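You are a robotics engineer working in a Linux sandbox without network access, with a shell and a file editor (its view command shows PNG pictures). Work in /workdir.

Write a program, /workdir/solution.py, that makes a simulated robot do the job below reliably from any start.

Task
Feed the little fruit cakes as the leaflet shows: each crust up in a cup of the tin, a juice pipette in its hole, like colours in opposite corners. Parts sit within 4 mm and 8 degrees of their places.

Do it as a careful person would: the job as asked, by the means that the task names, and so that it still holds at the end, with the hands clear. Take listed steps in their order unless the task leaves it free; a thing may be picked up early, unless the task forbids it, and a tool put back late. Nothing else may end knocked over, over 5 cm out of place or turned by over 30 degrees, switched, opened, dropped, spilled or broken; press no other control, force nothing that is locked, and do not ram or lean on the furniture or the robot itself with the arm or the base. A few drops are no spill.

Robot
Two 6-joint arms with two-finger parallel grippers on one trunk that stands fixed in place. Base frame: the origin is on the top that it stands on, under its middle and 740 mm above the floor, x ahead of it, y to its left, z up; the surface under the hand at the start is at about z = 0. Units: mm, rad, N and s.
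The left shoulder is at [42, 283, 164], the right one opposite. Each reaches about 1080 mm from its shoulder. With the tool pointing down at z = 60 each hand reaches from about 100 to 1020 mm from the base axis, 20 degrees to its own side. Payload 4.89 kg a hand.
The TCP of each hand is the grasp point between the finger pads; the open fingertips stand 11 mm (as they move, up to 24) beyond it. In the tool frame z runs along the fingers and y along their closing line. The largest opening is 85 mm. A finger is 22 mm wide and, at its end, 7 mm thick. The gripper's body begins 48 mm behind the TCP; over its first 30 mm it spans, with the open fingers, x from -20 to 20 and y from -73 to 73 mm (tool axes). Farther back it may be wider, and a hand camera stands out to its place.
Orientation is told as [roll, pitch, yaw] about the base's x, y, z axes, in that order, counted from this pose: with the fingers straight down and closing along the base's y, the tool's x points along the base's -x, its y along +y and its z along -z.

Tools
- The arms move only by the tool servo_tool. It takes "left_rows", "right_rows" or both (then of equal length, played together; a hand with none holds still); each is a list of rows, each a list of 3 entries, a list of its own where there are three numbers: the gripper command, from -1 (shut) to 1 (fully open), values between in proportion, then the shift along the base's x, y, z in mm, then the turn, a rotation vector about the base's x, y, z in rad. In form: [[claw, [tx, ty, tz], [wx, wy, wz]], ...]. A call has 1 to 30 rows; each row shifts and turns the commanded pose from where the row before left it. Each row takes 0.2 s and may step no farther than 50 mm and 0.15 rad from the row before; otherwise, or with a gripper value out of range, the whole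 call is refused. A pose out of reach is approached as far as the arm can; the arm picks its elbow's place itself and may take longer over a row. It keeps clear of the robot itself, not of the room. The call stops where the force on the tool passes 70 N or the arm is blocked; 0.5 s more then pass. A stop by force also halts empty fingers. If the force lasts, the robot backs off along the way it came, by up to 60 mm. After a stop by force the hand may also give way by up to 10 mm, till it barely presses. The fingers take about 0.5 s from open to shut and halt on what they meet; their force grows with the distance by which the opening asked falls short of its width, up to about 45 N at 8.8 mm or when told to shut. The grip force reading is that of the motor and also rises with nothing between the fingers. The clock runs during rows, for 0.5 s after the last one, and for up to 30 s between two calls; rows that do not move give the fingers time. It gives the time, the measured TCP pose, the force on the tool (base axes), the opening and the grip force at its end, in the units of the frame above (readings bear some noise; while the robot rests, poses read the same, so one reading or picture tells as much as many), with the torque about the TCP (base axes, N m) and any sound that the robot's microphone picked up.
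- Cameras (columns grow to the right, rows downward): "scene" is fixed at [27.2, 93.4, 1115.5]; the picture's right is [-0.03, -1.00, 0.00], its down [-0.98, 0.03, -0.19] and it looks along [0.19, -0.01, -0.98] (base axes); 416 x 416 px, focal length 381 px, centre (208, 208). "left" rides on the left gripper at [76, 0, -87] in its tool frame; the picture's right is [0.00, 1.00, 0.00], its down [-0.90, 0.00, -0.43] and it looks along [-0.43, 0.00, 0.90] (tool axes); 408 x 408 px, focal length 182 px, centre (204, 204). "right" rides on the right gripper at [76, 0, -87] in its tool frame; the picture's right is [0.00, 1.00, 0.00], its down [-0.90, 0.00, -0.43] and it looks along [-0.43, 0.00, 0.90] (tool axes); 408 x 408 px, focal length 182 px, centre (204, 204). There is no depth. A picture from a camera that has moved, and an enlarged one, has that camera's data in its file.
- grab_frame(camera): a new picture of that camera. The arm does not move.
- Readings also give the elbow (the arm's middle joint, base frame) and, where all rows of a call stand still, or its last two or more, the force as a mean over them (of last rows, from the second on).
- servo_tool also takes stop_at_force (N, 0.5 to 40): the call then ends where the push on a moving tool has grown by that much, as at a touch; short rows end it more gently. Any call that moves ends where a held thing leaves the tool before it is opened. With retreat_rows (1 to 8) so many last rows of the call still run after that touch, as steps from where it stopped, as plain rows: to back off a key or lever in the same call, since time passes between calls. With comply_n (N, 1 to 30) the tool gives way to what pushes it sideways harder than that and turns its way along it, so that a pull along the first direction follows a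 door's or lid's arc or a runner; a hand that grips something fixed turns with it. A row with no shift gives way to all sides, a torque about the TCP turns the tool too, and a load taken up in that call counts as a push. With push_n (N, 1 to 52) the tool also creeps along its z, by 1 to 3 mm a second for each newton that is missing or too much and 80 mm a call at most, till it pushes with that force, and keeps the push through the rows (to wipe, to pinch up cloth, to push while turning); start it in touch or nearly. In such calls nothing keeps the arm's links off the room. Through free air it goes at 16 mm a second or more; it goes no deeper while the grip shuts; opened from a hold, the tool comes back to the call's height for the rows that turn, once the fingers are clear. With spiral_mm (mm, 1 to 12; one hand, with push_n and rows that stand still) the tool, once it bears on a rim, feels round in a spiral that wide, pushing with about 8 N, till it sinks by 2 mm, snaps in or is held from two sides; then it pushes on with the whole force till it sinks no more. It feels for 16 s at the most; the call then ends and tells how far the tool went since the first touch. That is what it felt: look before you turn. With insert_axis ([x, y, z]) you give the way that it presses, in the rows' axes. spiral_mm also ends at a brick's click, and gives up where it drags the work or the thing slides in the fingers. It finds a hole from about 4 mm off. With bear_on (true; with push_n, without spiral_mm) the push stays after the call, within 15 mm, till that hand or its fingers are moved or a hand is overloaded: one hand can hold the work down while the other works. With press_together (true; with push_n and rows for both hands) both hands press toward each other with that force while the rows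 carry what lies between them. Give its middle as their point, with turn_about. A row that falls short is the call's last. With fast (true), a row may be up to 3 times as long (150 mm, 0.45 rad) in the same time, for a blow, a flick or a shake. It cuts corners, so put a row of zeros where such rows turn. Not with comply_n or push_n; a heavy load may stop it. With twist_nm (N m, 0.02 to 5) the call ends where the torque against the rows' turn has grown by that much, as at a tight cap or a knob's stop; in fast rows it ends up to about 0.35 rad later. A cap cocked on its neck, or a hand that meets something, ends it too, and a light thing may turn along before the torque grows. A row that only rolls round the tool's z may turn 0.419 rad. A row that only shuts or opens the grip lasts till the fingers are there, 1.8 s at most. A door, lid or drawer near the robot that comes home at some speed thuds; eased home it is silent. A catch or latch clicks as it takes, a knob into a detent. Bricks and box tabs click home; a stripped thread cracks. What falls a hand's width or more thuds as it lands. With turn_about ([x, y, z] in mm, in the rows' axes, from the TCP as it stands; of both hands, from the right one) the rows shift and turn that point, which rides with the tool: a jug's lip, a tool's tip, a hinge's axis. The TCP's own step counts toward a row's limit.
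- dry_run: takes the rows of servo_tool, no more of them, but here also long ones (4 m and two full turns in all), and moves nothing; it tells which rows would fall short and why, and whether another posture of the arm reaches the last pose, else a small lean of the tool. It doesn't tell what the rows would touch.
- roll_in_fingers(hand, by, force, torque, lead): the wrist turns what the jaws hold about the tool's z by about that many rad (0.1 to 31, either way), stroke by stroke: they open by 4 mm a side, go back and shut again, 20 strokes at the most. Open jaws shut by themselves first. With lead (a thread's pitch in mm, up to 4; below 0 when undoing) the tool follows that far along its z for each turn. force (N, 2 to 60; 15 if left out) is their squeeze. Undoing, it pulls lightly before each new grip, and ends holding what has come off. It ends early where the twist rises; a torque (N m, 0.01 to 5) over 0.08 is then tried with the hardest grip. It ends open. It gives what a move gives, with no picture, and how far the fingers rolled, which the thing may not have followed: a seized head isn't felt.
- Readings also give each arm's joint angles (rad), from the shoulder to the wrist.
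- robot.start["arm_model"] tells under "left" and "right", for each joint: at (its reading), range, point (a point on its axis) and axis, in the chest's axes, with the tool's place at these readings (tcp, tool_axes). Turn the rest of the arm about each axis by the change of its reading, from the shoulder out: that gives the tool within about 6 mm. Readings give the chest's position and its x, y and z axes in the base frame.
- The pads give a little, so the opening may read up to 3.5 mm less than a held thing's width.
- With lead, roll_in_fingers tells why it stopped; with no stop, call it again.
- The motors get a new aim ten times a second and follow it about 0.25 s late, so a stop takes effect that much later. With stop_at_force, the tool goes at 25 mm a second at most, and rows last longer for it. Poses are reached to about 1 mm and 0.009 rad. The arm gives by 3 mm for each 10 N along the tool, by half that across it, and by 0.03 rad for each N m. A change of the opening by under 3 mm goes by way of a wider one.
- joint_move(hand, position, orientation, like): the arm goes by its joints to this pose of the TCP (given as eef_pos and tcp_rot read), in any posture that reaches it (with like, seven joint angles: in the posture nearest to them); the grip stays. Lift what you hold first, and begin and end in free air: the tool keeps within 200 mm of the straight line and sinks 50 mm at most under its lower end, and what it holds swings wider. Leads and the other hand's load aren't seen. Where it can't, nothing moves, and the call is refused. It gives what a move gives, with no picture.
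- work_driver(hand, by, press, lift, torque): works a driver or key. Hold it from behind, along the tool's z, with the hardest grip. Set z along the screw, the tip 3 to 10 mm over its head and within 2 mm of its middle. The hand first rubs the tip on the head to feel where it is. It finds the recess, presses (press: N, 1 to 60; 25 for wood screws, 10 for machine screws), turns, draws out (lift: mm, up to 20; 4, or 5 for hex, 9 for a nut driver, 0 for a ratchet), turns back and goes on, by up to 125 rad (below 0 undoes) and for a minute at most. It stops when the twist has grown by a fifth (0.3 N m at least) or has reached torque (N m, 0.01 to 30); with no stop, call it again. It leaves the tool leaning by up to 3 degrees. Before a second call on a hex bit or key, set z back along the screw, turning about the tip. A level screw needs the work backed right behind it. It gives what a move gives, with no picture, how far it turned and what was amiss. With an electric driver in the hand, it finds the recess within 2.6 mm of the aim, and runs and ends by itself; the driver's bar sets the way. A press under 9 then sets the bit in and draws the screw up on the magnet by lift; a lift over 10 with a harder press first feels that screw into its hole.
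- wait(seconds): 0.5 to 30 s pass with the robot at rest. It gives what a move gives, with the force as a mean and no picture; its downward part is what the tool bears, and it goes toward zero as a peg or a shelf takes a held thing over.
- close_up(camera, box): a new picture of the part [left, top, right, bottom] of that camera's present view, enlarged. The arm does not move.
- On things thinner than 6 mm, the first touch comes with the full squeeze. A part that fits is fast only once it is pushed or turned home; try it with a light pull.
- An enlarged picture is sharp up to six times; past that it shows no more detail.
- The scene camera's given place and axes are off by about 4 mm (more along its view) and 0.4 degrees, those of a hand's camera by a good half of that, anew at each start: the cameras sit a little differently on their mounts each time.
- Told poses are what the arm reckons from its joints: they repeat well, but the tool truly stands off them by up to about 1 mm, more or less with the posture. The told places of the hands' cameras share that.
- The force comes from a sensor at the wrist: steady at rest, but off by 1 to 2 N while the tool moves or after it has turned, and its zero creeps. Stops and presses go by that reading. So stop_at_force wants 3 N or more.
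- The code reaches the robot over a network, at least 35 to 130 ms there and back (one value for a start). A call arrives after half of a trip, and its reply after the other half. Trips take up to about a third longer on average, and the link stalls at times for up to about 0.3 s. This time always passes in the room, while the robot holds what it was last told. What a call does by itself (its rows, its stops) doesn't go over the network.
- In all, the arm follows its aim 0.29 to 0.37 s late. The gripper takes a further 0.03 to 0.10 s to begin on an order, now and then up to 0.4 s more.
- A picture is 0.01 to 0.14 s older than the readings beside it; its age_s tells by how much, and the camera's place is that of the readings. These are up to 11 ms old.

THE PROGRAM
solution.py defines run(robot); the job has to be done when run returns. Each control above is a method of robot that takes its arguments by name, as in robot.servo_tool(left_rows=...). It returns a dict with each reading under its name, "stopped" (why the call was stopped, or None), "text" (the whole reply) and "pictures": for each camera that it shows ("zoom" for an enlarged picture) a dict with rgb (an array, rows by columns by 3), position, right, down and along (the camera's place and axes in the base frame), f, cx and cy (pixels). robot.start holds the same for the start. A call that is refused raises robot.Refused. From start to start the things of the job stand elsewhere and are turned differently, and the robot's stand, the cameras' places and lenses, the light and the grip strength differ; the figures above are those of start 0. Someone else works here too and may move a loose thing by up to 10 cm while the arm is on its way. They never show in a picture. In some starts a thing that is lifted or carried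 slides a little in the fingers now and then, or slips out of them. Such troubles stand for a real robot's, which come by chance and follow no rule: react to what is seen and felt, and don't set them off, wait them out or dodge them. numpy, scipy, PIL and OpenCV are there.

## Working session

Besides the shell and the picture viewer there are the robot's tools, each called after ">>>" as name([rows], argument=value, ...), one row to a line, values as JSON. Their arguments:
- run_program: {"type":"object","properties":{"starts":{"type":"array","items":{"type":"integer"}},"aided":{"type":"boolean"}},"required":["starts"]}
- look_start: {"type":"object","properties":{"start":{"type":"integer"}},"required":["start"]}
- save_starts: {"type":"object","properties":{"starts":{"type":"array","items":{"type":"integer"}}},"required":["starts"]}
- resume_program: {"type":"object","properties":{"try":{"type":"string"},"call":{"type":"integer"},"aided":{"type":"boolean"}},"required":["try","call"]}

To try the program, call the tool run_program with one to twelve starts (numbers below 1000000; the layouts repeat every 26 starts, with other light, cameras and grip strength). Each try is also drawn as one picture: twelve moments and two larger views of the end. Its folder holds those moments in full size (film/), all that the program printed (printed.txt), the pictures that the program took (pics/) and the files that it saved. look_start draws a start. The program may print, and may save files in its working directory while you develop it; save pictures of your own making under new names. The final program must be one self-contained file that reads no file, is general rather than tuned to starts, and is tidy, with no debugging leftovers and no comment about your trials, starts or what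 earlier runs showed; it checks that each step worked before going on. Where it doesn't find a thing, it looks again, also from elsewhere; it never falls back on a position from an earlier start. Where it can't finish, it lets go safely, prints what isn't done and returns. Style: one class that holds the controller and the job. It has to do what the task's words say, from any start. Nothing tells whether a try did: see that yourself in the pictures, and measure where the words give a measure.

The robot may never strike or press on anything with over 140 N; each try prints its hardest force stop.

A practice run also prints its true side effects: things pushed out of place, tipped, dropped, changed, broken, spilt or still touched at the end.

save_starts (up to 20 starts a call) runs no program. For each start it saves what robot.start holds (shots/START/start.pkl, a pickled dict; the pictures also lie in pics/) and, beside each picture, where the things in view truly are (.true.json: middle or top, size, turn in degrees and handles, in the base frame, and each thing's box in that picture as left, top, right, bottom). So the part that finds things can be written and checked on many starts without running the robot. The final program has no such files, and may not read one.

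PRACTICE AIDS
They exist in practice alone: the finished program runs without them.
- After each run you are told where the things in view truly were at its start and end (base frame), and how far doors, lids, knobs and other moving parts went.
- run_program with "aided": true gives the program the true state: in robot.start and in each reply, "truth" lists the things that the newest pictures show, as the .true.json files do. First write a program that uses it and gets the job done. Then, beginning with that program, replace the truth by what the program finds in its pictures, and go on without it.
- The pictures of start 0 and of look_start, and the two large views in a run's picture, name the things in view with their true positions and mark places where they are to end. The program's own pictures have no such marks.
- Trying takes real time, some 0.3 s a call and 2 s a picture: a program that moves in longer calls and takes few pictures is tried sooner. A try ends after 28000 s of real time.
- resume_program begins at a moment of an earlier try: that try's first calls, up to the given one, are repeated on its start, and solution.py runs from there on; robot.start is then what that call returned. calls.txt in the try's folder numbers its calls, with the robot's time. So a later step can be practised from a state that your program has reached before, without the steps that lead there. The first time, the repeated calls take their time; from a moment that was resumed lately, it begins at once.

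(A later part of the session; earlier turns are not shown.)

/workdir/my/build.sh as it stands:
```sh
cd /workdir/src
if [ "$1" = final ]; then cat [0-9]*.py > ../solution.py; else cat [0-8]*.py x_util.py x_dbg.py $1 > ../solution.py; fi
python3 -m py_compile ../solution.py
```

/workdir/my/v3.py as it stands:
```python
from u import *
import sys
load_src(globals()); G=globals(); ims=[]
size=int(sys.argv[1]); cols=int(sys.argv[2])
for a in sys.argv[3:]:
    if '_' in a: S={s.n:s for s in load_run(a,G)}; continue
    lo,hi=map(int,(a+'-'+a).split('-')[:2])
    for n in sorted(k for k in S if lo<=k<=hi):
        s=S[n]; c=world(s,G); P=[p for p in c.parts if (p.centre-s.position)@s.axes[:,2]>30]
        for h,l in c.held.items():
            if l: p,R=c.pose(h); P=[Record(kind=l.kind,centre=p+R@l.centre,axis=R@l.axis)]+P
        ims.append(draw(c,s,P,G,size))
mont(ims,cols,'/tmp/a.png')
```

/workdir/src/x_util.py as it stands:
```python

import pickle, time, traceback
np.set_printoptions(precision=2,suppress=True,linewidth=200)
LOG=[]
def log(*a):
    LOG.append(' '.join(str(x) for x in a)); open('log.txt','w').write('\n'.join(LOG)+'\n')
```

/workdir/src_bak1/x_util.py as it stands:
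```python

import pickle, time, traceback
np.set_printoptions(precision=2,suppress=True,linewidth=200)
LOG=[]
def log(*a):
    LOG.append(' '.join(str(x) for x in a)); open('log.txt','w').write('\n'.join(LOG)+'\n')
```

>>> run_program(starts=[52,58,59,60,62,67,53,54,55,57,63,64])

```text
start 52: the program ran to its end; ended at 528 s after 342 calls; force stops 0; side effects: none; picture: runs/023_start52/film.png
truly, at the start (base frame, mm): four cup tin middle [325.0, 124.0, 14.0], turned -83.0 degrees; little fruit cake middle [192.0, 538.0, 26.0], turned -180.0 degrees; apple juice pipette middle [184.0, -33.0, 37.0], turned -94.0 degrees; little fruit cake middle [175.0, 154.0, 25.0], turned -127.0 degrees; grape juice pipette middle [228.0, -36.0, 37.0], turned -94.0 degrees; little fruit cake middle [413.0, 306.0, 26.0], turned -109.0 degrees; apple juice pipette middle [316.0, -40.0, 37.0], turned -94.0 degrees; little fruit cake middle [299.0, 484.0, 33.0], turned 117.0 degrees; grape juice pipette middle [271.0, -39.0, 37.0], turned -94.0 degrees; cake feeding leaflet middle [597.0, 172.0, 133.0], turned -88.0 degrees; pipette rack middle [250.0, -37.0, 15.0], turned -94.0 degrees
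truly, at the end (base frame, mm): four cup tin middle [325.0, 124.0, 14.0], turned -83.0 degrees; little fruit cake middle [279.0, 161.0, 27.0], turned -48.0 degrees; apple juice pipette middle [372.0, 87.0, 55.0], turned -65.0 degrees; little fruit cake middle [373.0, 87.0, 27.0], turned -107.0 degrees; grape juice pipette middle [287.0, 75.0, 55.0], turned -76.0 degrees; little fruit cake middle [288.0, 76.0, 27.0], turned -63.0 degrees; apple juice pipette middle [278.0, 160.0, 55.0], turned -79.0 degrees; little fruit cake middle [362.0, 171.0, 27.0], turned 30.0 degrees; grape juice pipette middle [362.0, 172.0, 55.0], turned -64.0 degrees
Looking again: the cake slipped out of the fingers.
Done: four cakes in the tin, each with its pipette.

start 58: the program ran to its end; ended at 395 s after 250 calls; force stops 0; side effects: none; picture: runs/023_start58/film.png
truly, at the start (base frame, mm): four cup tin middle [354.0, -24.0, 14.0], turned -87.0 degrees; little fruit cake middle [335.0, 129.0, 26.0], turned 95.0 degrees; little fruit cake middle [178.0, 1.0, 25.0], turned -73.0 degrees; little fruit cake middle [166.0, -119.0, 25.0], turned 70.0 degrees; apple juice pipette middle [398.0, -156.0, 37.0], turned -77.0 degrees; little fruit cake middle [273.0, 271.0, 43.0], turned -144.0 degrees; grape juice pipette middle [355.0, -168.0, 37.0], turned -76.0 degrees; cake feeding leaflet middle [585.0, 78.0, 133.0], turned -96.0 degrees; pipette rack middle [334.0, -173.0, 15.0], turned -77.0 degrees
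truly, at the end (base frame, mm): four cup tin middle [354.0, -24.0, 14.0], turned -87.0 degrees; little fruit cake middle [309.0, 16.0, 27.0], turned -12.0 degrees; apple juice pipette middle [399.0, -65.0, 55.0], turned -62.0 degrees; little fruit cake middle [394.0, 20.0, 27.0], turned -58.0 degrees; grape juice pipette middle [314.0, -68.0, 55.0], turned -62.0 degrees; little fruit cake middle [398.0, -64.0, 27.0], turned 100.0 degrees; apple juice pipette middle [309.0, 17.0, 55.0], turned -78.0 degrees; little fruit cake middle [314.0, -69.0, 27.0], turned 171.0 degrees; grape juice pipette middle [394.0, 20.0, 55.0], turned -62.0 degrees
Done: four cakes in the tin, each with its pipette.

start 59: the program ran to its end; ended at 503 s after 307 calls; force stops 0; side effects: none; picture: runs/023_start59/film.png
truly, at the start (base frame, mm): four cup tin middle [336.0, 32.0, 14.0], turned -97.0 degrees; little fruit cake middle [194.0, 239.0, 25.0], turned 51.0 degrees; little fruit cake middle [177.0, 21.0, 25.0], turned 69.0 degrees; little fruit cake middle [407.0, 281.0, 43.0], turned -31.0 degrees; little fruit cake middle [217.0, 363.0, 25.0], turned -4.0 degrees; cake feeding leaflet middle [601.0, -23.0, 133.0], turned -83.0 degrees; cooling board middle [322.0, 247.0, 9.0], turned -96.0 degrees; pipette rack middle [272.0, -162.0, 15.0], turned -74.0 degrees
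truly, at the end (base frame, mm): four cup tin middle [336.0, 32.0, 14.0], turned -97.0 degrees; little fruit cake middle [289.0, -6.0, 27.0], turned 96.0 degrees; apple juice pipette middle [373.0, -16.0, 55.0], turned -59.0 degrees; little fruit cake middle [373.0, -16.0, 27.0], turned 85.0 degrees; grape juice pipette middle [288.0, -5.0, 55.0], turned -59.0 degrees; little fruit cake middle [384.0, 68.0, 27.0], turned -61.0 degrees; apple juice pipette middle [299.0, 78.0, 55.0], turned -59.0 degrees; little fruit cake middle [299.0, 78.0, 27.0], turned 147.0 degrees; grape juice pipette middle [384.0, 68.0, 55.0], turned -59.0 degrees
Looking again: the cake has moved.
Done: four cakes in the tin, each with its pipette.

start 60: the program ran to its end; ended at 432 s after 273 calls; force stops 0; side effects: none; picture: runs/023_start60/film.png
truly, at the start (base frame, mm): four cup tin middle [268.0, 34.0, 14.0], turned -95.0 degrees; little fruit cake middle [464.0, 288.0, 26.0], turned -85.0 degrees; apple juice pipette middle [212.0, -124.0, 37.0], turned -105.0 degrees; little fruit cake middle [320.0, 190.0, 43.0], turned -34.0 degrees; grape juice pipette middle [255.0, -135.0, 37.0], turned -105.0 degrees; little fruit cake middle [279.0, 292.0, 43.0], turned 29.0 degrees; apple juice pipette middle [341.0, -156.0, 37.0], turned -105.0 degrees; little fruit cake middle [178.0, 257.0, 25.0], turned 21.0 degrees; grape juice pipette middle [298.0, -146.0, 37.0], turned -105.0 degrees; cake feeding leaflet middle [580.0, 58.0, 133.0], turned -95.0 degrees
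truly, at the end (base frame, mm): four cup tin middle [268.0, 34.0, 14.0], turned -95.0 degrees; little fruit cake middle [229.0, 78.0, 27.0], turned 128.0 degrees; apple juice pipette middle [230.0, 79.0, 55.0], turned -90.0 degrees; little fruit cake middle [307.0, -13.0, 27.0], turned -64.0 degrees; grape juice pipette middle [313.0, 72.0, 55.0], turned -75.0 degrees; little fruit cake middle [313.0, 72.0, 27.0], turned -15.0 degrees; apple juice pipette middle [307.0, -13.0, 55.0], turned -90.0 degrees; little fruit cake middle [221.0, -5.0, 27.0], turned 111.0 degrees; grape juice pipette middle [221.0, -4.0, 55.0], turned -105.0 degrees
Done: four cakes in the tin, each with its pipette.

start 62: the program ran to its end; ended at 479 s after 294 calls; force stops 0; side effects: none; picture: runs/023_start62/film.png
truly, at the start (base frame, mm): four cup tin middle [312.0, 86.0, 14.0], turned -87.0 degrees; apple juice pipette middle [232.0, -101.0, 37.0], turned -96.0 degrees; little fruit cake middle [165.0, 206.0, 25.0], turned -127.0 degrees; grape juice pipette middle [275.0, -106.0, 37.0], turned -96.0 degrees; little fruit cake middle [313.0, 248.0, 43.0], turned 179.0 degrees; apple juice pipette middle [363.0, -113.0, 37.0], turned -96.0 degrees; little fruit cake middle [435.0, 446.0, 26.0], turned -24.0 degrees; grape juice pipette middle [319.0, -110.0, 37.0], turned -96.0 degrees; cake feeding leaflet middle [581.0, 23.0, 133.0], turned -100.0 degrees; cooling board middle [336.0, 323.0, 9.0], turned -96.0 degrees; pipette rack middle [298.0, -108.0, 15.0], turned -96.0 degrees
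truly, at the end (base frame, mm): four cup tin middle [312.0, 86.0, 14.0], turned -87.0 degrees; little fruit cake middle [268.0, 125.0, 27.0], turned -115.0 degrees; apple juice pipette middle [269.0, 125.0, 55.0], turned -61.0 degrees; little fruit cake middle [356.0, 45.0, 27.0], turned -143.0 degrees; grape juice pipette middle [272.0, 43.0, 55.0], turned -92.0 degrees; little fruit cake middle [353.0, 129.0, 27.0], turned 164.0 degrees; apple juice pipette middle [356.0, 45.0, 55.0], turned -81.0 degrees; little fruit cake middle [272.0, 43.0, 27.0], turned -179.0 degrees; grape juice pipette middle [352.0, 130.0, 55.0], turned -65.0 degrees
Done: four cakes in the tin, each with its pipette.

start 67: the program ran to its end; ended at 388 s after 251 calls; force stops 0; side effects: none; picture: runs/023_start67/film.png
truly, at the start (base frame, mm): four cup tin middle [286.0, 27.0, 14.0], turned -87.0 degrees; little fruit cake middle [110.0, 94.0, 25.0], turned 107.0 degrees; little fruit cake middle [117.0, 1.0, 25.0], turned -113.0 degrees; cake feeding leaflet middle [519.0, -13.0, 133.0], turned -89.0 degrees
truly, at the end (base frame, mm): four cup tin middle [286.0, 27.0, 14.0], turned -87.0 degrees; little fruit cake middle [246.0, -19.0, 27.0], turned 175.0 degrees; apple juice pipette middle [241.0, 66.0, 55.0], turned -95.0 degrees; little fruit cake middle [324.0, 71.0, 27.0], turned 91.0 degrees; grape juice pipette middle [247.0, -18.0, 55.0], turned -155.0 degrees; little fruit cake middle [331.0, -14.0, 27.0], turned -84.0 degrees; apple juice pipette middle [331.0, -15.0, 55.0], turned -111.0 degrees; little fruit cake middle [242.0, 66.0, 27.0], turned 122.0 degrees; grape juice pipette middle [325.0, 70.0, 55.0], turned -155.0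 degrees
Done: four cakes in the tin, each with its pipette.

start 53: the program ran to its end; ended at 415 s after 264 calls; force stops 0; side effects: none; picture: runs/023_start53/film.png
truly, at the start (base frame, mm): four cup tin middle [306.0, -21.0, 14.0], turned -88.0 degrees; little fruit cake middle [290.0, 239.0, 43.0], turned -36.0 degrees; apple juice pipette middle [224.0, -181.0, 37.0], turned -86.0 degrees; little fruit cake middle [106.0, -96.0, 25.0], turned 78.0 degrees; grape juice pipette middle [268.0, -178.0, 37.0], turned -86.0 degrees; little fruit cake middle [123.0, 147.0, 25.0], turned 9.0 degrees; apple juice pipette middle [356.0, -170.0, 37.0], turned -86.0 degrees; little fruit cake middle [447.0, 298.0, 26.0], turned -83.0 degrees; grape juice pipette middle [311.0, -175.0, 37.0], turned -86.0 degrees; cake feeding leaflet middle [556.0, -69.0, 133.0], turned -86.0 degrees; pipette rack middle [290.0, -176.0, 15.0], turned -86.0 degrees; cooling board middle [299.0, 216.0, 9.0], turned -83.0 degrees
truly, at the end (base frame, mm): four cup tin middle [306.0, -21.0, 14.0], turned -88.0 degrees; little fruit cake middle [346.0, 23.0, 27.0], turned -51.0 degrees; apple juice pipette middle [261.0, 20.0, 55.0], turned -73.0 degrees; little fruit cake middle [351.0, -60.0, 27.0], turned 108.0 degrees; grape juice pipette middle [263.0, -64.0, 55.0], turned -71.0 degrees; little fruit cake middle [264.0, -63.0, 27.0], turned 69.0 degrees; apple juice pipette middle [350.0, -60.0, 55.0], turned -71.0 degrees; little fruit cake middle [262.0, 20.0, 27.0], turned -59.0 degrees; grape juice pipette middle [346.0, 23.0, 55.0], turned -70.0 degrees
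Done: four cakes in the tin, each with its pipette.

start 54: the program ran to its end; ended at 422 s after 255 calls; force stops 0; side effects: none; picture: runs/023_start54/film.png
truly, at the start (base frame, mm): four cup tin middle [242.0, 28.0, 14.0], turned -79.0 degrees; little fruit cake middle [363.0, 285.0, 43.0], turned 150.0 degrees; apple juice pipette middle [203.0, -172.0, 37.0], turned -78.0 degrees; little fruit cake middle [407.0, 110.0, 25.0], turned -102.0 degrees; grape juice pipette middle [246.0, -163.0, 37.0], turned -78.0 degrees; little fruit cake middle [181.0, 283.0, 25.0], turned 125.0 degrees; apple juice pipette middle [332.0, -142.0, 37.0], turned -78.0 degrees; little fruit cake middle [272.0, 375.0, 25.0], turned -120.0 degrees; grape juice pipette middle [289.0, -153.0, 37.0], turned -78.0 degrees; cake feeding leaflet middle [601.0, 38.0, 133.0], turned -86.0 degrees; cooling board middle [315.0, 235.0, 9.0], turned -90.0 degrees
truly, at the end (base frame, mm): four cup tin middle [242.0, 28.0, 14.0], turned -79.0 degrees; little fruit cake middle [275.0, 77.0, 27.0], turned 104.0 degrees; apple juice pipette middle [193.0, 61.0, 55.0], turned -135.0 degrees; little fruit cake middle [290.0, -5.0, 27.0], turned -114.0 degrees; grape juice pipette middle [209.0, -23.0, 55.0], turned -78.0 degrees; little fruit cake middle [209.0, -23.0, 27.0], turned -25.0 degrees; apple juice pipette middle [290.0, -5.0, 55.0], turned -78.0 degrees; little fruit cake middle [192.0, 61.0, 27.0], turned 59.0 degrees; grape juice pipette middle [274.0, 77.0, 55.0], turned -62.0 degrees
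Done: four cakes in the tin, each with its pipette.

start 55: the program ran to its end; ended at 445 s after 273 calls; force stops 0; side effects: none; picture: runs/023_start55/film.png
truly, at the start (base frame, mm): four cup tin middle [286.0, 25.0, 14.0], turned -92.0 degrees; little fruit cake middle [182.0, 342.0, 33.0], turned 119.0 degrees; apple juice pipette middle [140.0, -172.0, 37.0], turned -69.0 degrees; little fruit cake middle [131.0, 205.0, 43.0], turned -6.0 degrees; grape juice pipette middle [182.0, -156.0, 37.0], turned -69.0 degrees; little fruit cake middle [-2.0, 255.0, 25.0], turned -72.0 degrees; apple juice pipette middle [264.0, -124.0, 37.0], turned -69.0 degrees; little fruit cake middle [267.0, 315.0, 25.0], turned 88.0 degrees; grape juice pipette middle [223.0, -141.0, 37.0], turned -69.0 degrees; cake feeding leaflet middle [530.0, 123.0, 133.0], turned -101.0 degrees
truly, at the end (base frame, mm): four cup tin middle [286.0, 25.0, 14.0], turned -92.0 degrees; little fruit cake middle [243.0, -16.0, 27.0], turned -179.0 degrees; apple juice pipette middle [328.0, -19.0, 55.0], turned -69.0 degrees; little fruit cake middle [328.0, -19.0, 27.0], turned 54.0 degrees; grape juice pipette middle [243.0, -16.0, 55.0], turned -56.0 degrees; little fruit cake middle [245.0, 67.0, 27.0], turned -116.0 degrees; apple juice pipette middle [245.0, 67.0, 55.0], turned -55.0 degrees; little fruit cake middle [329.0, 65.0, 27.0], turned 43.0 degrees; grape juice pipette middle [329.0, 65.0, 55.0], turned -54.0 degrees
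Done: four cakes in the tin, each with its pipette.

start 57: the program ran to its end; ended at 385 s after 243 calls; force stops 0; side effects: none; picture: runs/023_start57/film.png
truly, at the start (base frame, mm): four cup tin middle [312.0, 8.0, 14.0], turned -88.0 degrees; little fruit cake middle [174.0, 281.0, 43.0], turned 100.0 degrees; little fruit cake middle [272.0, 202.0, 43.0], turned 64.0 degrees; little fruit cake middle [281.0, 333.0, 33.0], turned -52.0 degrees; little fruit cake middle [158.0, 42.0, 25.0], turned 97.0 degrees; cake feeding leaflet middle [564.0, 54.0, 133.0], turned -90.0 degrees
truly, at the end (base frame, mm): four cup tin middle [312.0, 8.0, 14.0], turned -88.0 degrees; little fruit cake middle [271.0, -36.0, 27.0], turned -50.0 degrees; apple juice pipette middle [357.0, -33.0, 55.0], turned -67.0 degrees; little fruit cake middle [352.0, 52.0, 27.0], turned 48.0 degrees; grape juice pipette middle [271.0, -36.0, 55.0], turned -80.0 degrees; little fruit cake middle [268.0, 49.0, 27.0], turned 127.0 degrees; apple juice pipette middle [268.0, 49.0, 55.0], turned -84.0 degrees; little fruit cake middle [356.0, -33.0, 27.0], turned 112.0 degrees; grape juice pipette middle [353.0, 52.0, 55.0], turned -65.0 degrees
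Done: four cakes in the tin, each with its pipette.

start 63: the program ran to its end; ended at 455 s after 272 calls; force stops 0; side effects: none; picture: runs/023_start63/film.png
truly, at the start (base frame, mm): four cup tin middle [279.0, 79.0, 14.0], turned 8.0 degrees; little fruit cake middle [107.0, 188.0, 25.0], turned -70.0 degrees; apple juice pipette middle [246.0, -113.0, 37.0], turned -89.0 degrees; little fruit cake middle [251.0, 258.0, 43.0], turned -19.0 degrees; grape juice pipette middle [290.0, -112.0, 37.0], turned -89.0 degrees; little fruit cake middle [187.0, 372.0, 25.0], turned 151.0 degrees; apple juice pipette middle [378.0, -109.0, 37.0], turned -89.0 degrees; little fruit cake middle [374.0, 479.0, 25.0], turned -97.0 degrees; grape juice pipette middle [334.0, -111.0, 37.0], turned -89.0 degrees; cake feeding leaflet middle [539.0, 109.0, 133.0], turned -96.0 degrees; pipette rack middle [313.0, -111.0, 15.0], turned -89.0 degrees; cooling board middle [297.0, 295.0, 9.0], turned -96.0 degrees
truly, at the end (base frame, mm): four cup tin middle [279.0, 79.0, 14.0], turned 8.0 degrees; little fruit cake middle [314.0, 126.0, 27.0], turned -115.0 degrees; apple juice pipette middle [231.0, 115.0, 55.0], turned -75.0 degrees; little fruit cake middle [326.0, 43.0, 27.0], turned -48.0 degrees; grape juice pipette middle [242.0, 33.0, 55.0], turned -59.0 degrees; little fruit cake middle [242.0, 32.0, 27.0], turned -147.0 degrees; apple juice pipette middle [326.0, 44.0, 55.0], turned -73.0 degrees; little fruit cake middle [232.0, 115.0, 27.0], turned 69.0 degrees; grape juice pipette middle [313.0, 127.0, 55.0], turned -74.0 degrees
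Done: four cakes in the tin, each with its pipette.

start 64: the program ran to its end; ended at 550 s after 331 calls; force stops 0; side effects: none; picture: runs/023_start64/film.png
truly, at the start (base frame, mm): four cup tin middle [322.0, 171.0, 14.0], turned 168.0 degrees; little fruit cake middle [381.0, 379.0, 43.0], turned -97.0 degrees; apple juice pipette middle [283.0, -14.0, 37.0], turned -77.0 degrees; little fruit cake middle [169.0, 374.0, 25.0], turned -86.0 degrees; grape juice pipette middle [326.0, -4.0, 37.0], turned -77.0 degrees; little fruit cake middle [290.0, 352.0, 43.0], turned 28.0 degrees; apple juice pipette middle [412.0, 17.0, 37.0], turned -77.0 degrees; little fruit cake middle [451.0, 508.0, 26.0], turned 114.0 degrees; grape juice pipette middle [369.0, 6.0, 37.0], turned -77.0 degrees; cake feeding leaflet middle [575.0, 272.0, 133.0], turned -96.0 degrees; cooling board middle [305.0, 398.0, 9.0], turned -85.0 degrees
truly, at the end (base frame, mm): four cup tin middle [322.0, 171.0, 14.0], turned 168.0 degrees; little fruit cake middle [372.0, 203.0, 27.0], turned -127.0 degrees; apple juice pipette middle [288.0, 222.0, 55.0], turned -47.0 degrees; little fruit cake middle [274.0, 139.0, 27.0], turned -57.0 degrees; grape juice pipette middle [274.0, 139.0, 55.0], turned -61.0 degrees; little fruit cake middle [355.0, 121.0, 27.0], turned -24.0 degrees; apple juice pipette middle [356.0, 121.0, 55.0], turned -77.0 degrees; little fruit cake middle [289.0, 222.0, 27.0], turned -86.0 degrees; grape juice pipette middle [372.0, 203.0, 55.0], turned -47.0 degrees
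Looking again: the cake has moved.
Done: four cakes in the tin, each with its pipette.
```

View /workdir/runs/023_start52/film.png

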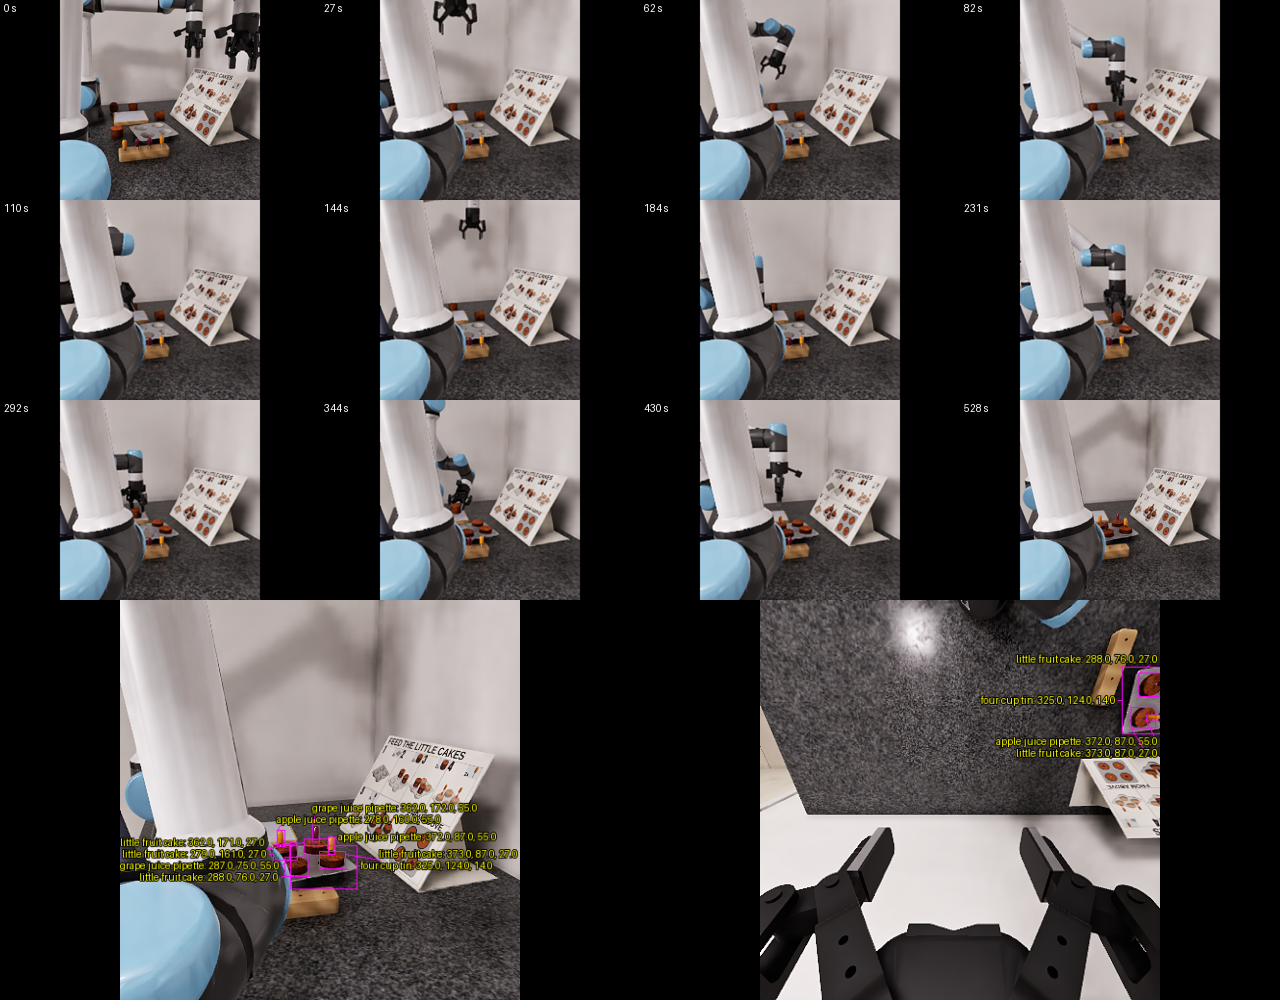

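```bash
cd /workdir && cp -r src src_bak2; my/lg 023_start52 150 | grep -v "find_part" | head -40; cat runs/023_start52/printed.txt | tail -5
```

```text
#46 recognise [cake [] [193. 538.  25.]] -> cake(191.9 537.2 26.4|.07 .99 .08 q0.76) 
#50 recognise [cake [] [301. 484.  25.]] -> cake(299.4 483.2 32.6|.02 .45 .89 q0.88) 
#54 recognise [cake [] [412. 307.  25.]] -> cake(413.2 305.3 25.8|1.00 .01 .09 q0.82) 
#58 recognise [cake [] [175. 154.  25.]] -> cake(175.9 153.2 24.5|.00 .00 1.00 q0.90) 
#62 recognise [apple [] [187. -32.  55.]] -> apple(184.3 -34.2 37.0|-.04 -.00 1.00 q0.75) 
#66 recognise [apple [] [316. -41.  55.]] -> apple(316.6 -41.1 36.7|-.01 .03 1.00 q0.87) 
#70 recognise [grape [] [229. -38.  55.]] -> grape(228.4 -36.8 36.9|-.04 -.01 1.00 q0.86) 
#74 recognise [grape [] [271. -41.  55.]] -> grape(272.3 -39.5 36.6|-.03 -.01 1.00 q0.87) 
#74 survey   (750, 714) leafletbox(571.4 170.4 2.0) tinbox(326.0 122.9 7.1) boardbox(266.3 370.3 -4.2) rackbox(250.8 -38.0 -4.0) c[192 537  26]! c[299
#76 pick [<l lean0 grip0[ 0  0 25] cake(175.9 153.2 24.5|.00 .00 1.00 q0.90) op75 c115>]
#77 confirm [left cake(175.6 153.5 24.5|.00 .00 1.00 q0.98)] -> True q0.98
#79 confirm [left cake(175.4 153.4 24.5|.00 .00 1.00 q0.94)] -> True q0.94
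   #82 STOP row 8 (left hand): the held thing left the tool; the comman [175.3, 154.0, 129.9]
#82 !! Looking again: the cake slipped out of the fingers.
#116 recognise [cake [] [175. 157.  25.]] -> cake(174.0 154.5 25.1|.01 .00 1.00 q0.83) 
#116 survey   (754, 714) tinbox(326.1 122.8 7.1) boardbox(266.3 370.3 -4.0) rackbox(250.8 -38.1 -3.9) leafletbox(571.4 170.4 2.0) c[192 537  26]! c[29
#118 pick [<l lean0 grip0[ 0  0 25] cake(174.0 154.5 25.1|.01 .00 1.00 q0.83) op75 c36>]
#119 confirm [left cake(174.0 154.2 25.1|.01 .00 1.00 q0.95)] -> True q0.95
#121 confirm [left cake(174.1 154.2 25.1|.01 -.00 1.00 q0.94)] -> True q0.94
#124 place [<l lean0 grip0[ 0  0 25] cake(372.9 86.3 27.0|.00 .00 1.00) op75 c142>]
#130 load cake(0.1 -.0 25.5|.01 .01 -1.00) q0.76
#132 load cake(0.2 .2 25.6|.02 .01 -1.00) q0.80
   #133 STOP touch [373.0, 87.0, 52.1]
#137 confirm [left cake(373.1 86.0 27.0|.00 -.00 1.00 q0.88)] -> True q0.88
#139 pick [<l lean26 grip0[ 0  0 25] cake(299.4 483.2 32.6|.02 .45 .89 q0.88) op75 c337>]
#140 confirm [left cake(299.6 483.2 32.6|.02 .45 .89 q0.87)] -> True q0.87
#142 confirm [left cake(299.4 483.1 32.6|.02 .45 .89 q0.90)] -> True q0.90
#145 place [<l lean0 grip0[ 0  0 25] cake(362.1 170.0 27.0|.00 .00 1.00) op75 c219>]
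#151 load cake(-4.0 -.2 25.7|.05 -.03 -1.00) q0.70
#153 load cake(-4.0 .3 26.0|.04 -.03 -1.00) q0.73
   #154 STOP touch [359.7, 169.5, 53.3]
#158 confirm [left cake(361.9 170.7 27.0|-.00 -.00 1.00 q0.84)] -> True q0.84
#160 pick [<l lean24 grip-60[2 0 8] cake(413.2 305.3 25.8|1.00 .01 .09 q0.82) op75 c250>]
#161 confirm [left cake(413.4 305.7 25.8|1.00 .02 .09 q0.90)] -> True q0.90
#163 confirm [left cake(413.5 305.8 25.8|1.00 .02 .09 q0.91)] -> True q0.91
#166 place [<l lean59 grip-60[2 0 8] cake(294.2 338.3 43.0|.00 .00 1.00) op75 c750>]
#170 load cake(2.6 .5 8.9|-.87 -.00 -.49) q0.63
#173 load cake(2.7 1.3 8.6|-.87 .01 -.50) q0.59
   #175 STOP touch [300.3, 336.7, 49.9]
#182 recognise [cake [] [294.16 338.26  43.  ]] -> cake(295.4 339.3 42.2|-.00 -.01 1.00 q0.95) 
Looking again: the cake slipped out of the fingers.
Done: four cakes in the tin, each with its pipette.
```

```bash
cd /workdir && bash my/build.sh h2.py
```

```text
(no output)
```

>>> run_program(starts=[30,43,47,50], aided=true)

```text
start 30: the program ran to its end; ended at 968 s after 576 calls; force stops 0; side effects: none; picture: runs/024_start30/film.png
truly, at the start (base frame, mm): four cup tin middle [288.0, 64.0, 14.0], turned -94.0 degrees; little fruit cake middle [232.0, 387.0, 25.0], turned -113.0 degrees; little fruit cake middle [253.0, 299.0, 43.0], turned 40.0 degrees; little fruit cake middle [150.0, 150.0, 25.0], turned 172.0 degrees; apple juice pipette middle [356.0, -110.0, 37.0], turned -102.0 degrees; little fruit cake middle [345.0, 417.0, 25.0], turned 78.0 degrees; grape juice pipette middle [312.0, -102.0, 37.0], turned -102.0 degrees; cake feeding leaflet middle [543.0, 119.0, 133.0], turned -95.0 degrees; cooling board middle [316.0, 266.0, 9.0], turned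 -91.0 degrees
truly, at the end (base frame, mm): four cup tin middle [288.0, 64.0, 14.0], turned -94.0 degrees; little fruit cake middle [243.0, 26.0, 27.0], turned 3.0 degrees; little fruit cake middle [333.0, 104.0, 27.0], turned 11.0 degrees; grape juice pipette middle [270.0, -93.0, 37.0], turned -102.0 degrees; little fruit cake middle [328.0, 19.0, 27.0], turned 177.0 degrees; apple juice pipette middle [249.0, 108.0, 55.0], turned -87.0 degrees; little fruit cake middle [249.0, 108.0, 27.0], turned 17.0 degrees; grape juice pipette middle [313.0, -102.0, 37.0], turned -102.0 degrees
Looking again: the apple pipette slipped out of the fingers.
Looking again: the apple pipette slipped out of the fingers.
Looking again: no loose apple pipette is in sight.
Looking again: no loose apple pipette is in sight.
Not done: the apple pipette in the far right cup, the grape pipette in the far l

start 43: the program ran to its end; ended at 729 s after 489 calls; force stops 0; side effects: none; picture: runs/024_start43/film.png
truly, at the start (base frame, mm): four cup tin middle [326.0, 71.0, 14.0], turned 94.0 degrees; little fruit cake middle [251.0, 347.0, 43.0], turned 106.0 degrees; apple juice pipette middle [205.0, -127.0, 37.0], turned -75.0 degrees; little fruit cake middle [243.0, 214.0, 33.0], turned 89.0 degrees; grape juice pipette middle [248.0, -115.0, 37.0], turned -75.0 degrees; little fruit cake middle [389.0, 276.0, 43.0], turned 81.0 degrees; apple juice pipette middle [332.0, -90.0, 37.0], turned -75.0 degrees; little fruit cake middle [366.0, 436.0, 25.0], turned 20.0 degrees; grape juice pipette middle [290.0, -103.0, 37.0], turned -75.0 degrees; cake feeding leaflet middle [594.0, 131.0, 133.0], turned -88.0 degrees; cooling board middle [337.0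, 304.0, 9.0], turned -73.0 degrees; pipette rack middle [269.0, -109.0, 15.0], turned -75.0 degrees
truly, at the end (base frame, mm): four cup tin middle [326.0, 71.0, 14.0], turned 94.0 degrees; little fruit cake middle [286.0, 27.0, 27.0], turned 16.0 degrees; apple juice pipette middle [371.0, 31.0, 55.0], turned 17.0 degrees; little fruit cake middle [371.0, 31.0, 27.0], turned 133.0 degrees; grape juice pipette middle [367.0, 115.0, 55.0], turned -44.0 degrees; little fruit cake middle [366.0, 115.0, 27.0], turned 68.0 degrees; apple juice pipette middle [281.0, 110.0, 55.0], turned -60.0 degrees; little fruit cake middle [282.0, 111.0, 27.0], turned -39.0 degrees; grape juice pipette middle [287.0, 27.0, 55.0], turned -59.0 degrees
Looking again: the cake slipped out of the fingers.
Looking again: the cake slipped out of the fingers.
Looking again: the apple pipette slipped out of the fingers.
Looking again: the apple pipette slipped out of the fingers.
Looking again: the grape pipette slipped out of the fingers.
Looking again: the grape pipette slipped out of the fingers.
Done: four cakes in the tin, each with its pipette.

start 47: the program ran to its end; ended at 526 s after 357 calls; force stops 0; side effects: none; picture: runs/024_start47/film.png
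truly, at the start (base frame, mm): four cup tin middle [300.0, 119.0, 14.0], turned -91.0 degrees; little fruit cake middle [251.0, 396.0, 43.0], turned 35.0 degrees; apple juice pipette middle [250.0, -19.0, 37.0], turned -116.0 degrees; little fruit cake middle [334.0, 349.0, 43.0], turned -110.0 degrees; grape juice pipette middle [290.0, -39.0, 37.0], turned -116.0 degrees; little fruit cake middle [115.0, 101.0, 25.0], turned 151.0 degrees; apple juice pipette middle [369.0, -77.0, 37.0], turned -116.0 degrees; little fruit cake middle [133.0, 262.0, 25.0], turned -58.0 degrees; grape juice pipette middle [329.0, -58.0, 37.0], turned -116.0 degrees; cake feeding leaflet middle [526.0, 133.0, 133.0], turned -86.0 degrees; cooling board middle [279.0, 323.0, 9.0], turned -94.0 degrees; pipette rack middle [310.0, -48.0, 15.0], turned -116.0 degrees
truly, at the end (base frame, mm): four cup tin middle [300.0, 119.0, 14.0], turned -91.0 degrees; little fruit cake middle [259.0, 162.0, 27.0], turned -115.0 degrees; apple juice pipette middle [258.0, 162.0, 55.0], turned -87.0 degrees; little fruit cake middle [342.0, 161.0, 27.0], turned -160.0 degrees; grape juice pipette middle [342.0, 161.0, 55.0], turned -90.0 degrees; little fruit cake middle [341.0, 76.0, 27.0], turned -179.0 degrees; apple juice pipette middle [341.0, 77.0, 55.0], turned -101.0 degrees; little fruit cake middle [256.0, 78.0, 27.0], turned -134.0 degrees; grape juice pipette middle [318.0, -95.0, 7.0], turned -102.0 degrees; pipette rack middle [312.0, -48.0, 15.0], turned -116.0 degrees; cake feeding leaflet middle [526.0, 133.0, 133.0], turned -86.0 degrees; cooling board middle [279.0, 323.0, 9.0], turned -94.0 degrees
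Looking again: the cake slipped out of the fingers.
Looking again: the grape pipette slipped out of the fingers.
Looking again: the grape pipette slipped out of the fingers.
CRASH

start 50: the program ran to its end; ended at 1111 s after 698 calls; force stops 0; side effects: none; picture: runs/024_start50/film.png
truly, at the start (base frame, mm): four cup tin middle [320.0, 74.0, 14.0], turned -78.0 degrees; little fruit cake middle [266.0, 330.0, 43.0], turned -7.0 degrees; apple juice pipette middle [243.0, -112.0, 37.0], turned -75.0 degrees; little fruit cake middle [416.0, 336.0, 43.0], turned -100.0 degrees; grape juice pipette middle [285.0, -101.0, 37.0], turned -75.0 degrees; little fruit cake middle [155.0, 199.0, 25.0], turned 159.0 degrees; apple juice pipette middle [370.0, -77.0, 37.0], turned -75.0 degrees; little fruit cake middle [316.0, 436.0, 25.0], turned 178.0 degrees; grape juice pipette middle [328.0, -90.0, 37.0], turned -75.0 degrees; cake feeding leaflet middle [606.0, 89.0, 133.0], turned -89.0 degrees; pipette rack middle [307.0, -95.0, 15.0], turned -75.0 degrees; cooling board middle [327.0, 308.0, 9.0], turned -103.0 degrees
truly, at the end (base frame, mm): four cup tin middle [320.0, 74.0, 14.0], turned -78.0 degrees; little fruit cake middle [352.0, 123.0, 27.0], turned -21.0 degrees; apple juice pipette middle [403.0, 345.0, 25.0], turned 124.0 degrees; little fruit cake middle [270.0, 106.0, 27.0], turned 149.0 degrees; grape juice pipette middle [353.0, 123.0, 55.0], turned -46.0 degrees; little fruit cake middle [369.0, 41.0, 27.0], turned -176.0 degrees; apple juice pipette middle [270.0, 105.0, 55.0], turned -60.0 degrees; little fruit cake middle [286.0, 25.0, 27.0], turned -38.0 degrees; grape juice pipette middle [359.0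, -220.0, 7.0], turned -30.0 degrees
Looking again: the cake slipped out of the fingers.
Looking again: the cake slipped out of the fingers.
Looking again: the cake slipped out of the fingers.
Looking again: the apple pipette slipped out of the fingers.
Looking again: the grape pipette slipped out of the fingers.
Looking again: the cake slipped out of the fingers.
Looking again: the apple pipette can't be gripped where it lies.
Looking again: the apple pipette can't be gripped where it lies.
Looking again: the apple pipette can't be gripped where it lies.
Not done: the apple pipette in the far right cup, the grape pipette in the near
```

```bash
cd /workdir; tail -22 runs/024_start47/log.txt | cut -c1-200; echo ------; my/lg2 024_start30 170 | head -40; echo -----; my/lg2 024_start50 170 | sed -n '/DROP apple/,$p' | head -70
```

```text
    self.pick(plan[0])
    ~~~~~~~~~^^^^^^^^^
  File "solution.py", line 1596, in pick2
    st.steps.add(step); return pick(stance)
                               ~~~~^^^^^^^^
  File "solution.py", line 1555, in g
    best[0]=None; r=f(*a,**k)
                    ~^^^^^^^^
  File "solution.py", line 1269, in pick
    position = self.grasp_position(stance)
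  File "solution.py", line 1260, in grasp_position
    if not self.confirm(stance.hand, stance.place):
           ~~~~~~~~~~~~^^^^^^^^^^^^^^^^^^^^^^^^^^^
  File "solution.py", line 1556, in g
    if not pre or extra: log('#%d t%d  '%(N[0],c.state['time']),n,'' if pre else fmt(a),'->',fmt(r),extra(*a) if extra else '')
                                                                                                    ~~~~~^^^^
  File "solution.py", line 1577, in <lambda>
    wrap('confirm',False,lambda *a:'q%.2f'%best[0].quality); wrap('look_at_load',False,tr); wrap('fit_mount',False,lambda h,*a:c.mount[h]*[1,1,1,1e3,1e3,1e3])
                                           ^^^^^^^^^^^^^^^
AttributeError: 'NoneType' object has no attribute 'quality'

cpu 66.935848397
------
#### DROP apple
   at [222.6, -85.0, 170.0]
#163 !! Looking again: the apple pipette slipped out of the fingers.
#196 recognise [apple [] [190. -53.  22.]] -> apple(183.1 -40.5 7.4|.11 -.99 .00 q0.71) 
#198 recognise [apple [] [190. -53.  22.]] -> apple(183.1 -40.5 7.4|.11 -.99 .00 q0.77) 
#200 pick [<l lean1 grip0[ 0  0 28] apple(356.3 -109.5 36.7|.01 .02 1.00 q0.85) op35 c104>]
#206 place [<l lean0 grip0[ 0  0 28] apple(248.7 109.1 55.0|.00 .00 1.00) op35 c157>]
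#223 pick [<l lean0 grip0[-4  0 12] apple(183.1 -40.5 7.4|.11 -.99 .00 q0.77) op85 c831>]
#229 place [<l lean0 grip0[-4  0 12] apple(320.0 -240.0 7.4|.50 .87 .00) op85 c233>]
#### DROP apple
   at [187.0, -51.8, 156.6]
#231 !! Looking again: the apple pipette slipped out of the fingers.
#276 recognise [apple [] [370. -89.  22.]]  
#280 recognise [apple [] [376. 181.   8.]]  
#321 recognise [apple [] [370. -89.  22.]]  
#325 recognise [apple [] [313. -77.  22.]]  
#337 recognise [apple [] [292. 172.  22.]] -> apple(326.4 172.2 14.7|-1.00 -.01 .04 q0.12) 
#339 recognise [apple [] [292. 172.  22.]] -> apple(296.7 171.1 18.3|.97 .08 -.24 q0.11) 
#341 recognise [apple [] [292. 172.  22.]]  
#345 recognise [apple [] [244. 163.  36.]] -> apple(274.0 176.3 9.2|-.95 -.15 .26 q0.15) 
#347 recognise [apple [] [244. 163.  36.]] -> apple(243.2 169.0 21.0|.96 .14 -.23 q0.13) 
#349 recognise [apple [] [244. 163.  36.]]  
#353 recognise [apple [] [226. 202.   8.]]  
#374 recognise [apple [] [ 277. -101.    8.]] -> apple(335.6 -84.2 15.7|-.98 .16 -.07 q0.16) 
#376 recognise [apple [] [ 277. -101.    8.]]  
#378 recognise [apple [] [ 277. -101.    8.]]  
#382 recognise [apple [] [259. -44.  36.]] -> apple(283.9 -.3 97.5|-.96 .26 .05 q0.23) 
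#384 recognise [apple [] [259. -44.  36.]] -> apple(255.3 -9.1 104.7|.09 .91 -.40 q0.13) 
#386 recognise [apple [] [259. -44.  36.]] -> apple(240.2 -91.6 30.1|-.63 .74 -.23 q0.15) 
#390 recognise [apple [] [214. -92.   8.]] -> apple(252.6 -56.9 30.2|-.97 .11 -.23 q0.16) 
#392 recognise [apple [] [214. -92.   8.]]  
#394 recognise [apple [] [214. -92.   8.]]  
#406 recognise [apple [] [385. -89.  36.]] -> apple(374.0 -71.4 29.5|-.01 -.96 -.29 q0.24) 
#408 recognise [apple [] [385. -89.  36.]] -> apple(368.9 -122.9 2.2|.30 .91 .28 q0.76) 
#412 recognise [apple [] [ 374.07 -107.37    6.99]]  
#416 recognise [apple [] [379. 178.   8.]]  
#420 recognise [apple [] [310. 181.   8.]] -> apple(304.1 175.9 23.4|-.89 .20 -.40 q0.16) 
#422 recognise [apple [] [310. 181.   8.]] -> apple(275.4 179.3 17.1|.93 .15 -.34 q0.20) 
#424 recognise [apple [] [310. 181.   8.]] -> apple(290.1 181.1 10.9|1.00 -.01 -.01 q0.17) 
#432 !! Looking again: no loose apple pipette is in sight.
-----
#### DROP apple
   at [241.4, -113.0, 170.8]
#371 !! Looking again: the apple pipette slipped out of the fingers.
#404 recognise [apple [] [ 244. -110.   55.]] -> apple(243.8 -110.4 36.8|.03 .01 1.00 q0.81) 
#406 pick [<l lean2 grip0[ 0  0 28] apple(243.8 -110.4 36.8|.03 .01 1.00 q0.81) op35 c93>]
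#412 place [<l lean0 grip0[ 0  0 28] apple(369.2 40.3 55.0|.00 .00 1.00) op35 c115>]
#430 pick [<l lean2 grip0[ 0  0 28] grape(328.2 -89.9 37.1|-.04 -.01 1.00 q0.87) op35 c82>]
#436 place [<l lean0 grip0[ 0  0 28] grape(352.4 122.6 55.0|.00 .00 1.00) op35 c138>]
#### DROP grape
   at [352.2, 122.5, 170.3]
#438 !! Looking again: the grape pipette slipped out of the fingers.
#471 recognise [grape [] [385.  82.  36.]] -> grape(365.5 71.4 34.4|.90 .43 .00 q0.67) 
#473 recognise [grape [] [385.  82.  36.]] -> grape(379.3 78.1 10.9|.35 .16 .92 q0.66) 
#476 recognise [grape [] [385.  82.  36.]] -> grape(365.3 71.0 34.4|.90 .44 .00 q0.64) 
#478 pick [<l lean2 grip0[ 0  0 28] grape(285.9 -101.1 37.4|-.05 -.01 1.00 q0.79) op35 c145>]
#484 place [<l lean0 grip0[ 0  0 28] grape(352.4 122.6 55.0|.00 .00 1.00) op35 c140>]
#497 make_room [grape(365.5 71.4 34.4|.90 .43 .00 q0.67)]
#501 recognise [grape [] [380.87  78.66  34.4 ]] -> grape(365.4 71.3 34.4|.90 .43 .00 q0.67) 
#503 recognise [grape [] [380.87  78.66  34.4 ]] -> grape(365.2 71.0 34.4|.90 .44 .00 q0.63) 
#505 recognise [grape [] [380.87  78.66  34.4 ]] -> grape(365.1 71.1 34.4|.91 .42 .00 q0.51) 
#507 pick [<l lean0 grip0[ 0  0 25] cake(368.9 40.4 27.0|-.00 -.00 1.00 q0.86) op75 c136>]
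#513 place [<l lean0 grip0[ 0  0 25] cake(318.6 277.4 43.0|.00 .00 1.00) op75 c92>]
#### DROP cake
   at [318.4, 277.2, 167.0]
#515 !! Looking again: the cake slipped out of the fingers.
#548 recognise [cake [] [307. 352.  45.]] -> cake(317.6 345.2 44.0|.76 .64 .07 q0.87) 
#552 recognise [apple [] [418. 355.  22.]] -> apple(403.5 344.3 25.4|.82 .57 .00 q0.75) 
#554 pick [<l lean0 grip-90[-27   0  20] grape(365.4 71.3 34.4|.90 .43 .00 q0.67) op24 c629>]
#560 place [<l lean0 grip-90[-27   0  20] grape(360.0 -220.0 7.4|.50 .87 .00) op24 c243>]
#576 recognise [grape [] [ 368.5  -205.28    7.4 ]] -> grape(359.4 -219.7 7.4|.50 .87 -.00 q0.84) 
#578 pick [<l lean40 grip-45[16  0 23] cake(317.6 345.2 44.0|.76 .64 .07 q0.87) op75 c715>]
#584 place [<l lean45 grip-45[16  0 23] cake(368.7 40.5 27.0|.00 .00 1.00) op75 c549>]
#598 make_room [apple(403.5 344.3 25.4|.82 .57 .00 q0.75)]
#602 recognise [apple [] [417.54 353.93  25.4 ]] -> apple(402.9 344.6 25.4|.82 .57 .00 q0.71) 
#604 recognise [apple [] [417.54 353.93  25.4 ]] -> apple(402.9 344.5 25.4|.82 .57 -.00 q0.66) 
#606 recognise [apple [] [417.54 353.93  25.4 ]] -> apple(402.9 344.6 25.4|.83 .56 -.00 q0.63) 
#606 !! Looking again: the apple pipette can't be gripped where it lies.
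#639 recognise [apple [] [421. 355.  22.]] -> apple(403.4 344.6 25.4|.83 .56 .00 q0.71) 
#641 recognise [apple [] [421. 355.  22.]] -> apple(403.3 345.2 25.4|.83 .56 -.00 q0.63) 
#643 recognise [apple [] [421. 355.  22.]] -> apple(403.2 344.9 25.4|.82 .57 -.00 q0.76) 
#647 recognise [grape [] [ 370. -197.    8.]] -> grape(359.2 -219.8 6.8|.50 .87 -.03 q0.80) 
#647 make_room [apple(403.2 344.9 25.4|.82 .57 -.00 q0.76)]
#651 recognise [apple [] [417.23 354.57  25.4 ]] -> apple(403.0 344.9 25.4|.83 .55 .00 q0.68) 
#653 recognise [apple [] [417.23 354.57  25.4 ]] -> apple(403.5 345.0 25.4|.83 .56 .00 q0.79) 
#653 !! Looking again: the apple pipette can't be gripped where it lies.
#686 recognise [apple [] [418. 355.  22.]] -> apple(403.5 345.0 25.4|.83 .56 .00 q0.78) 
#690 recognise [grape [] [ 364. -200.   22.]] -> grape(359.5 -219.5 6.8|.50 .86 -.02 q0.74) 
#690 make_room [apple(403.5 345.0 25.4|.83 .56 .00 q0.78)]
#694 recognise [apple [] [417.55 354.49  25.4 ]] -> apple(403.2 344.5 25.4|.83 .56 .00 q0.70) 
#696 recognise [apple [] [417.55 354.49  25.4 ]] -> apple(403.6 344.6 25.4|.83 .56 .00 q0.81) 
#696 !! Looking again: the apple pipette can't be gripped where it lies.
#698 !! Not done: the apple pipette in the far right cup, the grape pipette in the near right cup.
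cpu 184.966867565
```

```bash
cd /workdir/my && sed -i "s/wrap('confirm',False,lambda \*a:'q%.2f'%best\[0\].quality)/wrap('confirm',False,lambda *a:'q%.2f'%getattr(best[0],'quality',-1))/" ../src/x_dbg.py; cat u.py; python3 v3.py 320 4 024_start30 274 276 319 321 404 406 408 410 412; grep survey ../runs/024_start30/log.txt | cut -c1-400
```

```text
import pickle, numpy as np, cv2, json
np.set_printoptions(precision=2,suppress=True,linewidth=200)
def start(i): return pickle.load(open(f'/workdir/shots/{i}/start.pkl','rb'))
def proj(p,X):
    d=np.asarray(X,float)-p['position']; z=d@p['along']
    return np.stack([p['cx']+p['f']*(d@p['right'])/z, p['cy']+p['f']*(d@p['down'])/z],-1)
def ray(p,u,v): 
    d=p['along']+(u-p['cx'])/p['f']*p['right']+(v-p['cy'])/p['f']*p['down']; return d/np.linalg.norm(d)
def onz(p,u,v,z=0):
    d=ray(p,u,v); return p['position']+d*(z-p['position'][2])/d[2]
def rect(p,z,x0,x1,y0,y1,s):
    xs=np.arange(x1,x0,-s);ys=np.arange(y1,y0,-s)
    X=np.stack(list(np.meshgrid(xs,ys,indexing='ij'))+[np.full((len(xs),len(ys)),z)],-1)
    uv=proj(p,X).astype(np.float32)-0.5
    uv[(X-p['position'])@p['along']<1]=-9
    return cv2.remap(np.ascontiguousarray(p['rgb']),uv[...,0],uv[...,1],cv2.INTER_LINEAR)
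def mont(ims,cols,name):
    ims=list(ims)
    while len(ims)%cols: ims.append(np.zeros_like(ims[0]))
    cv2.imwrite(name,np.vstack([np.hstack(ims[i:i+cols]) for i in range(0,len(ims),cols)])[...,::-1])
import glob
def load_src(g):
    exec(''.join(open(f).read() for f in sorted(glob.glob('/workdir/src/[0-9]*.py'))),g)
def gam(a,g=0.7): return (255*(a/255.)**g).astype(np.uint8)

def load_run(name,g):
    S=[]
    for d in pickle.load(open(glob.glob(f'/workdir/runs/{name}*/shots.pkl')[0],'rb')):
        s=g['Record'](**d); s.png=s.rgb; s.rgb=None; S.append(s)
    return S
def dec(s):
    if s.rgb is None: s.rgb=cv2.imdecode(s.png,1)
    return s
def world(s,g):
    c=g['CakeFeeder'](g['Record'](start=start(0),Refused=KeyError))
    c.walls,c.boxes,c.parts,c.held,c.mount,c.white,c.width,st=pickle.loads(s.world); c.state.update(st); dec(s); return c
def draw(c,s,parts,g,size=400,txt=''):
    k=size/s.rgb.shape[0]; im=cv2.resize(gam(s.rgb),(size,size),interpolation=cv2.INTER_AREA)
    for f,col in zip(parts,[(0,255,0),(0,255,255),(255,0,255)]*9):
        for r in [g['BODY'][f.kind]]+[[(-33,1),(-30,2),(0,2)]]*(f.kind!='cake'): cv2.polylines(im,[(((c.project(s,c.outline(s,f,r)[0])+.5)*k-.5)*16).astype(np.int32)],True,col,1,cv2.LINE_AA,4)
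    cv2.putText(im,'%d %s'%(s.n,txt),(4,16),0,0.5,(255,255,0),1)
    return im
#2 t4 survey []
#73 t114   survey  -> None (734, 662) leafletbox(515.3 123.3 -4.0) tinbox(288.0 64.8 -3.7) boardbox(316.0 266.6 -1.2) rackbox(290.9 -96.7 -11.9) c[150 150  24]! c[345 417  26]! c[231 388  25]! c[253 300  43]! a[226 -83  55]! a[ 356 -109   54]! g[ 312 -102   55]! g[269 -93  54]!
#164 t261 survey []
#198 t305   survey  -> None (738, 662) tinbox(287.9 64.6 -3.7) boardbox(315.9 266.5 -1.0) rackbox(290.6 -96.8 -12.0) leafletbox(515.2 122.1 -5.0) c[249 109  27]! c[333 104  27]! c[328  20  27]! c[243  26  27]! a[ 356 -109   54]! a[185 -57   7]! g[ 312 -102   55]! g[269 -93  54]!
#233 t368 survey []
#432 t710   survey  -> None (742, 666) tinbox(287.9 64.8 -3.8) boardbox(315.9 266.6 -1.2) rackbox(290.8 -96.7 -11.9) leafletbox(515.2 122.1 -5.0) c[333 104  27]! c[328  20  27]! c[243  26  27]! c[249 109  27]! a[250 109  72]! g[ 312 -102   55]! g[269 -93  54]!
#432 t710 survey []
#575 t963   survey  -> None (746, 662) tinbox(287.7 64.7 -3.7) boardbox(315.7 266.6 -1.0) rackbox(290.7 -96.8 -11.9) leafletbox(515.2 122.1 -5.0) c[333 104  27]! c[328  20  27]! c[243  26  27]! c[249 109  27]! a[250 109  72]! g[ 312 -102   55]! g[269 -93  54]!
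```

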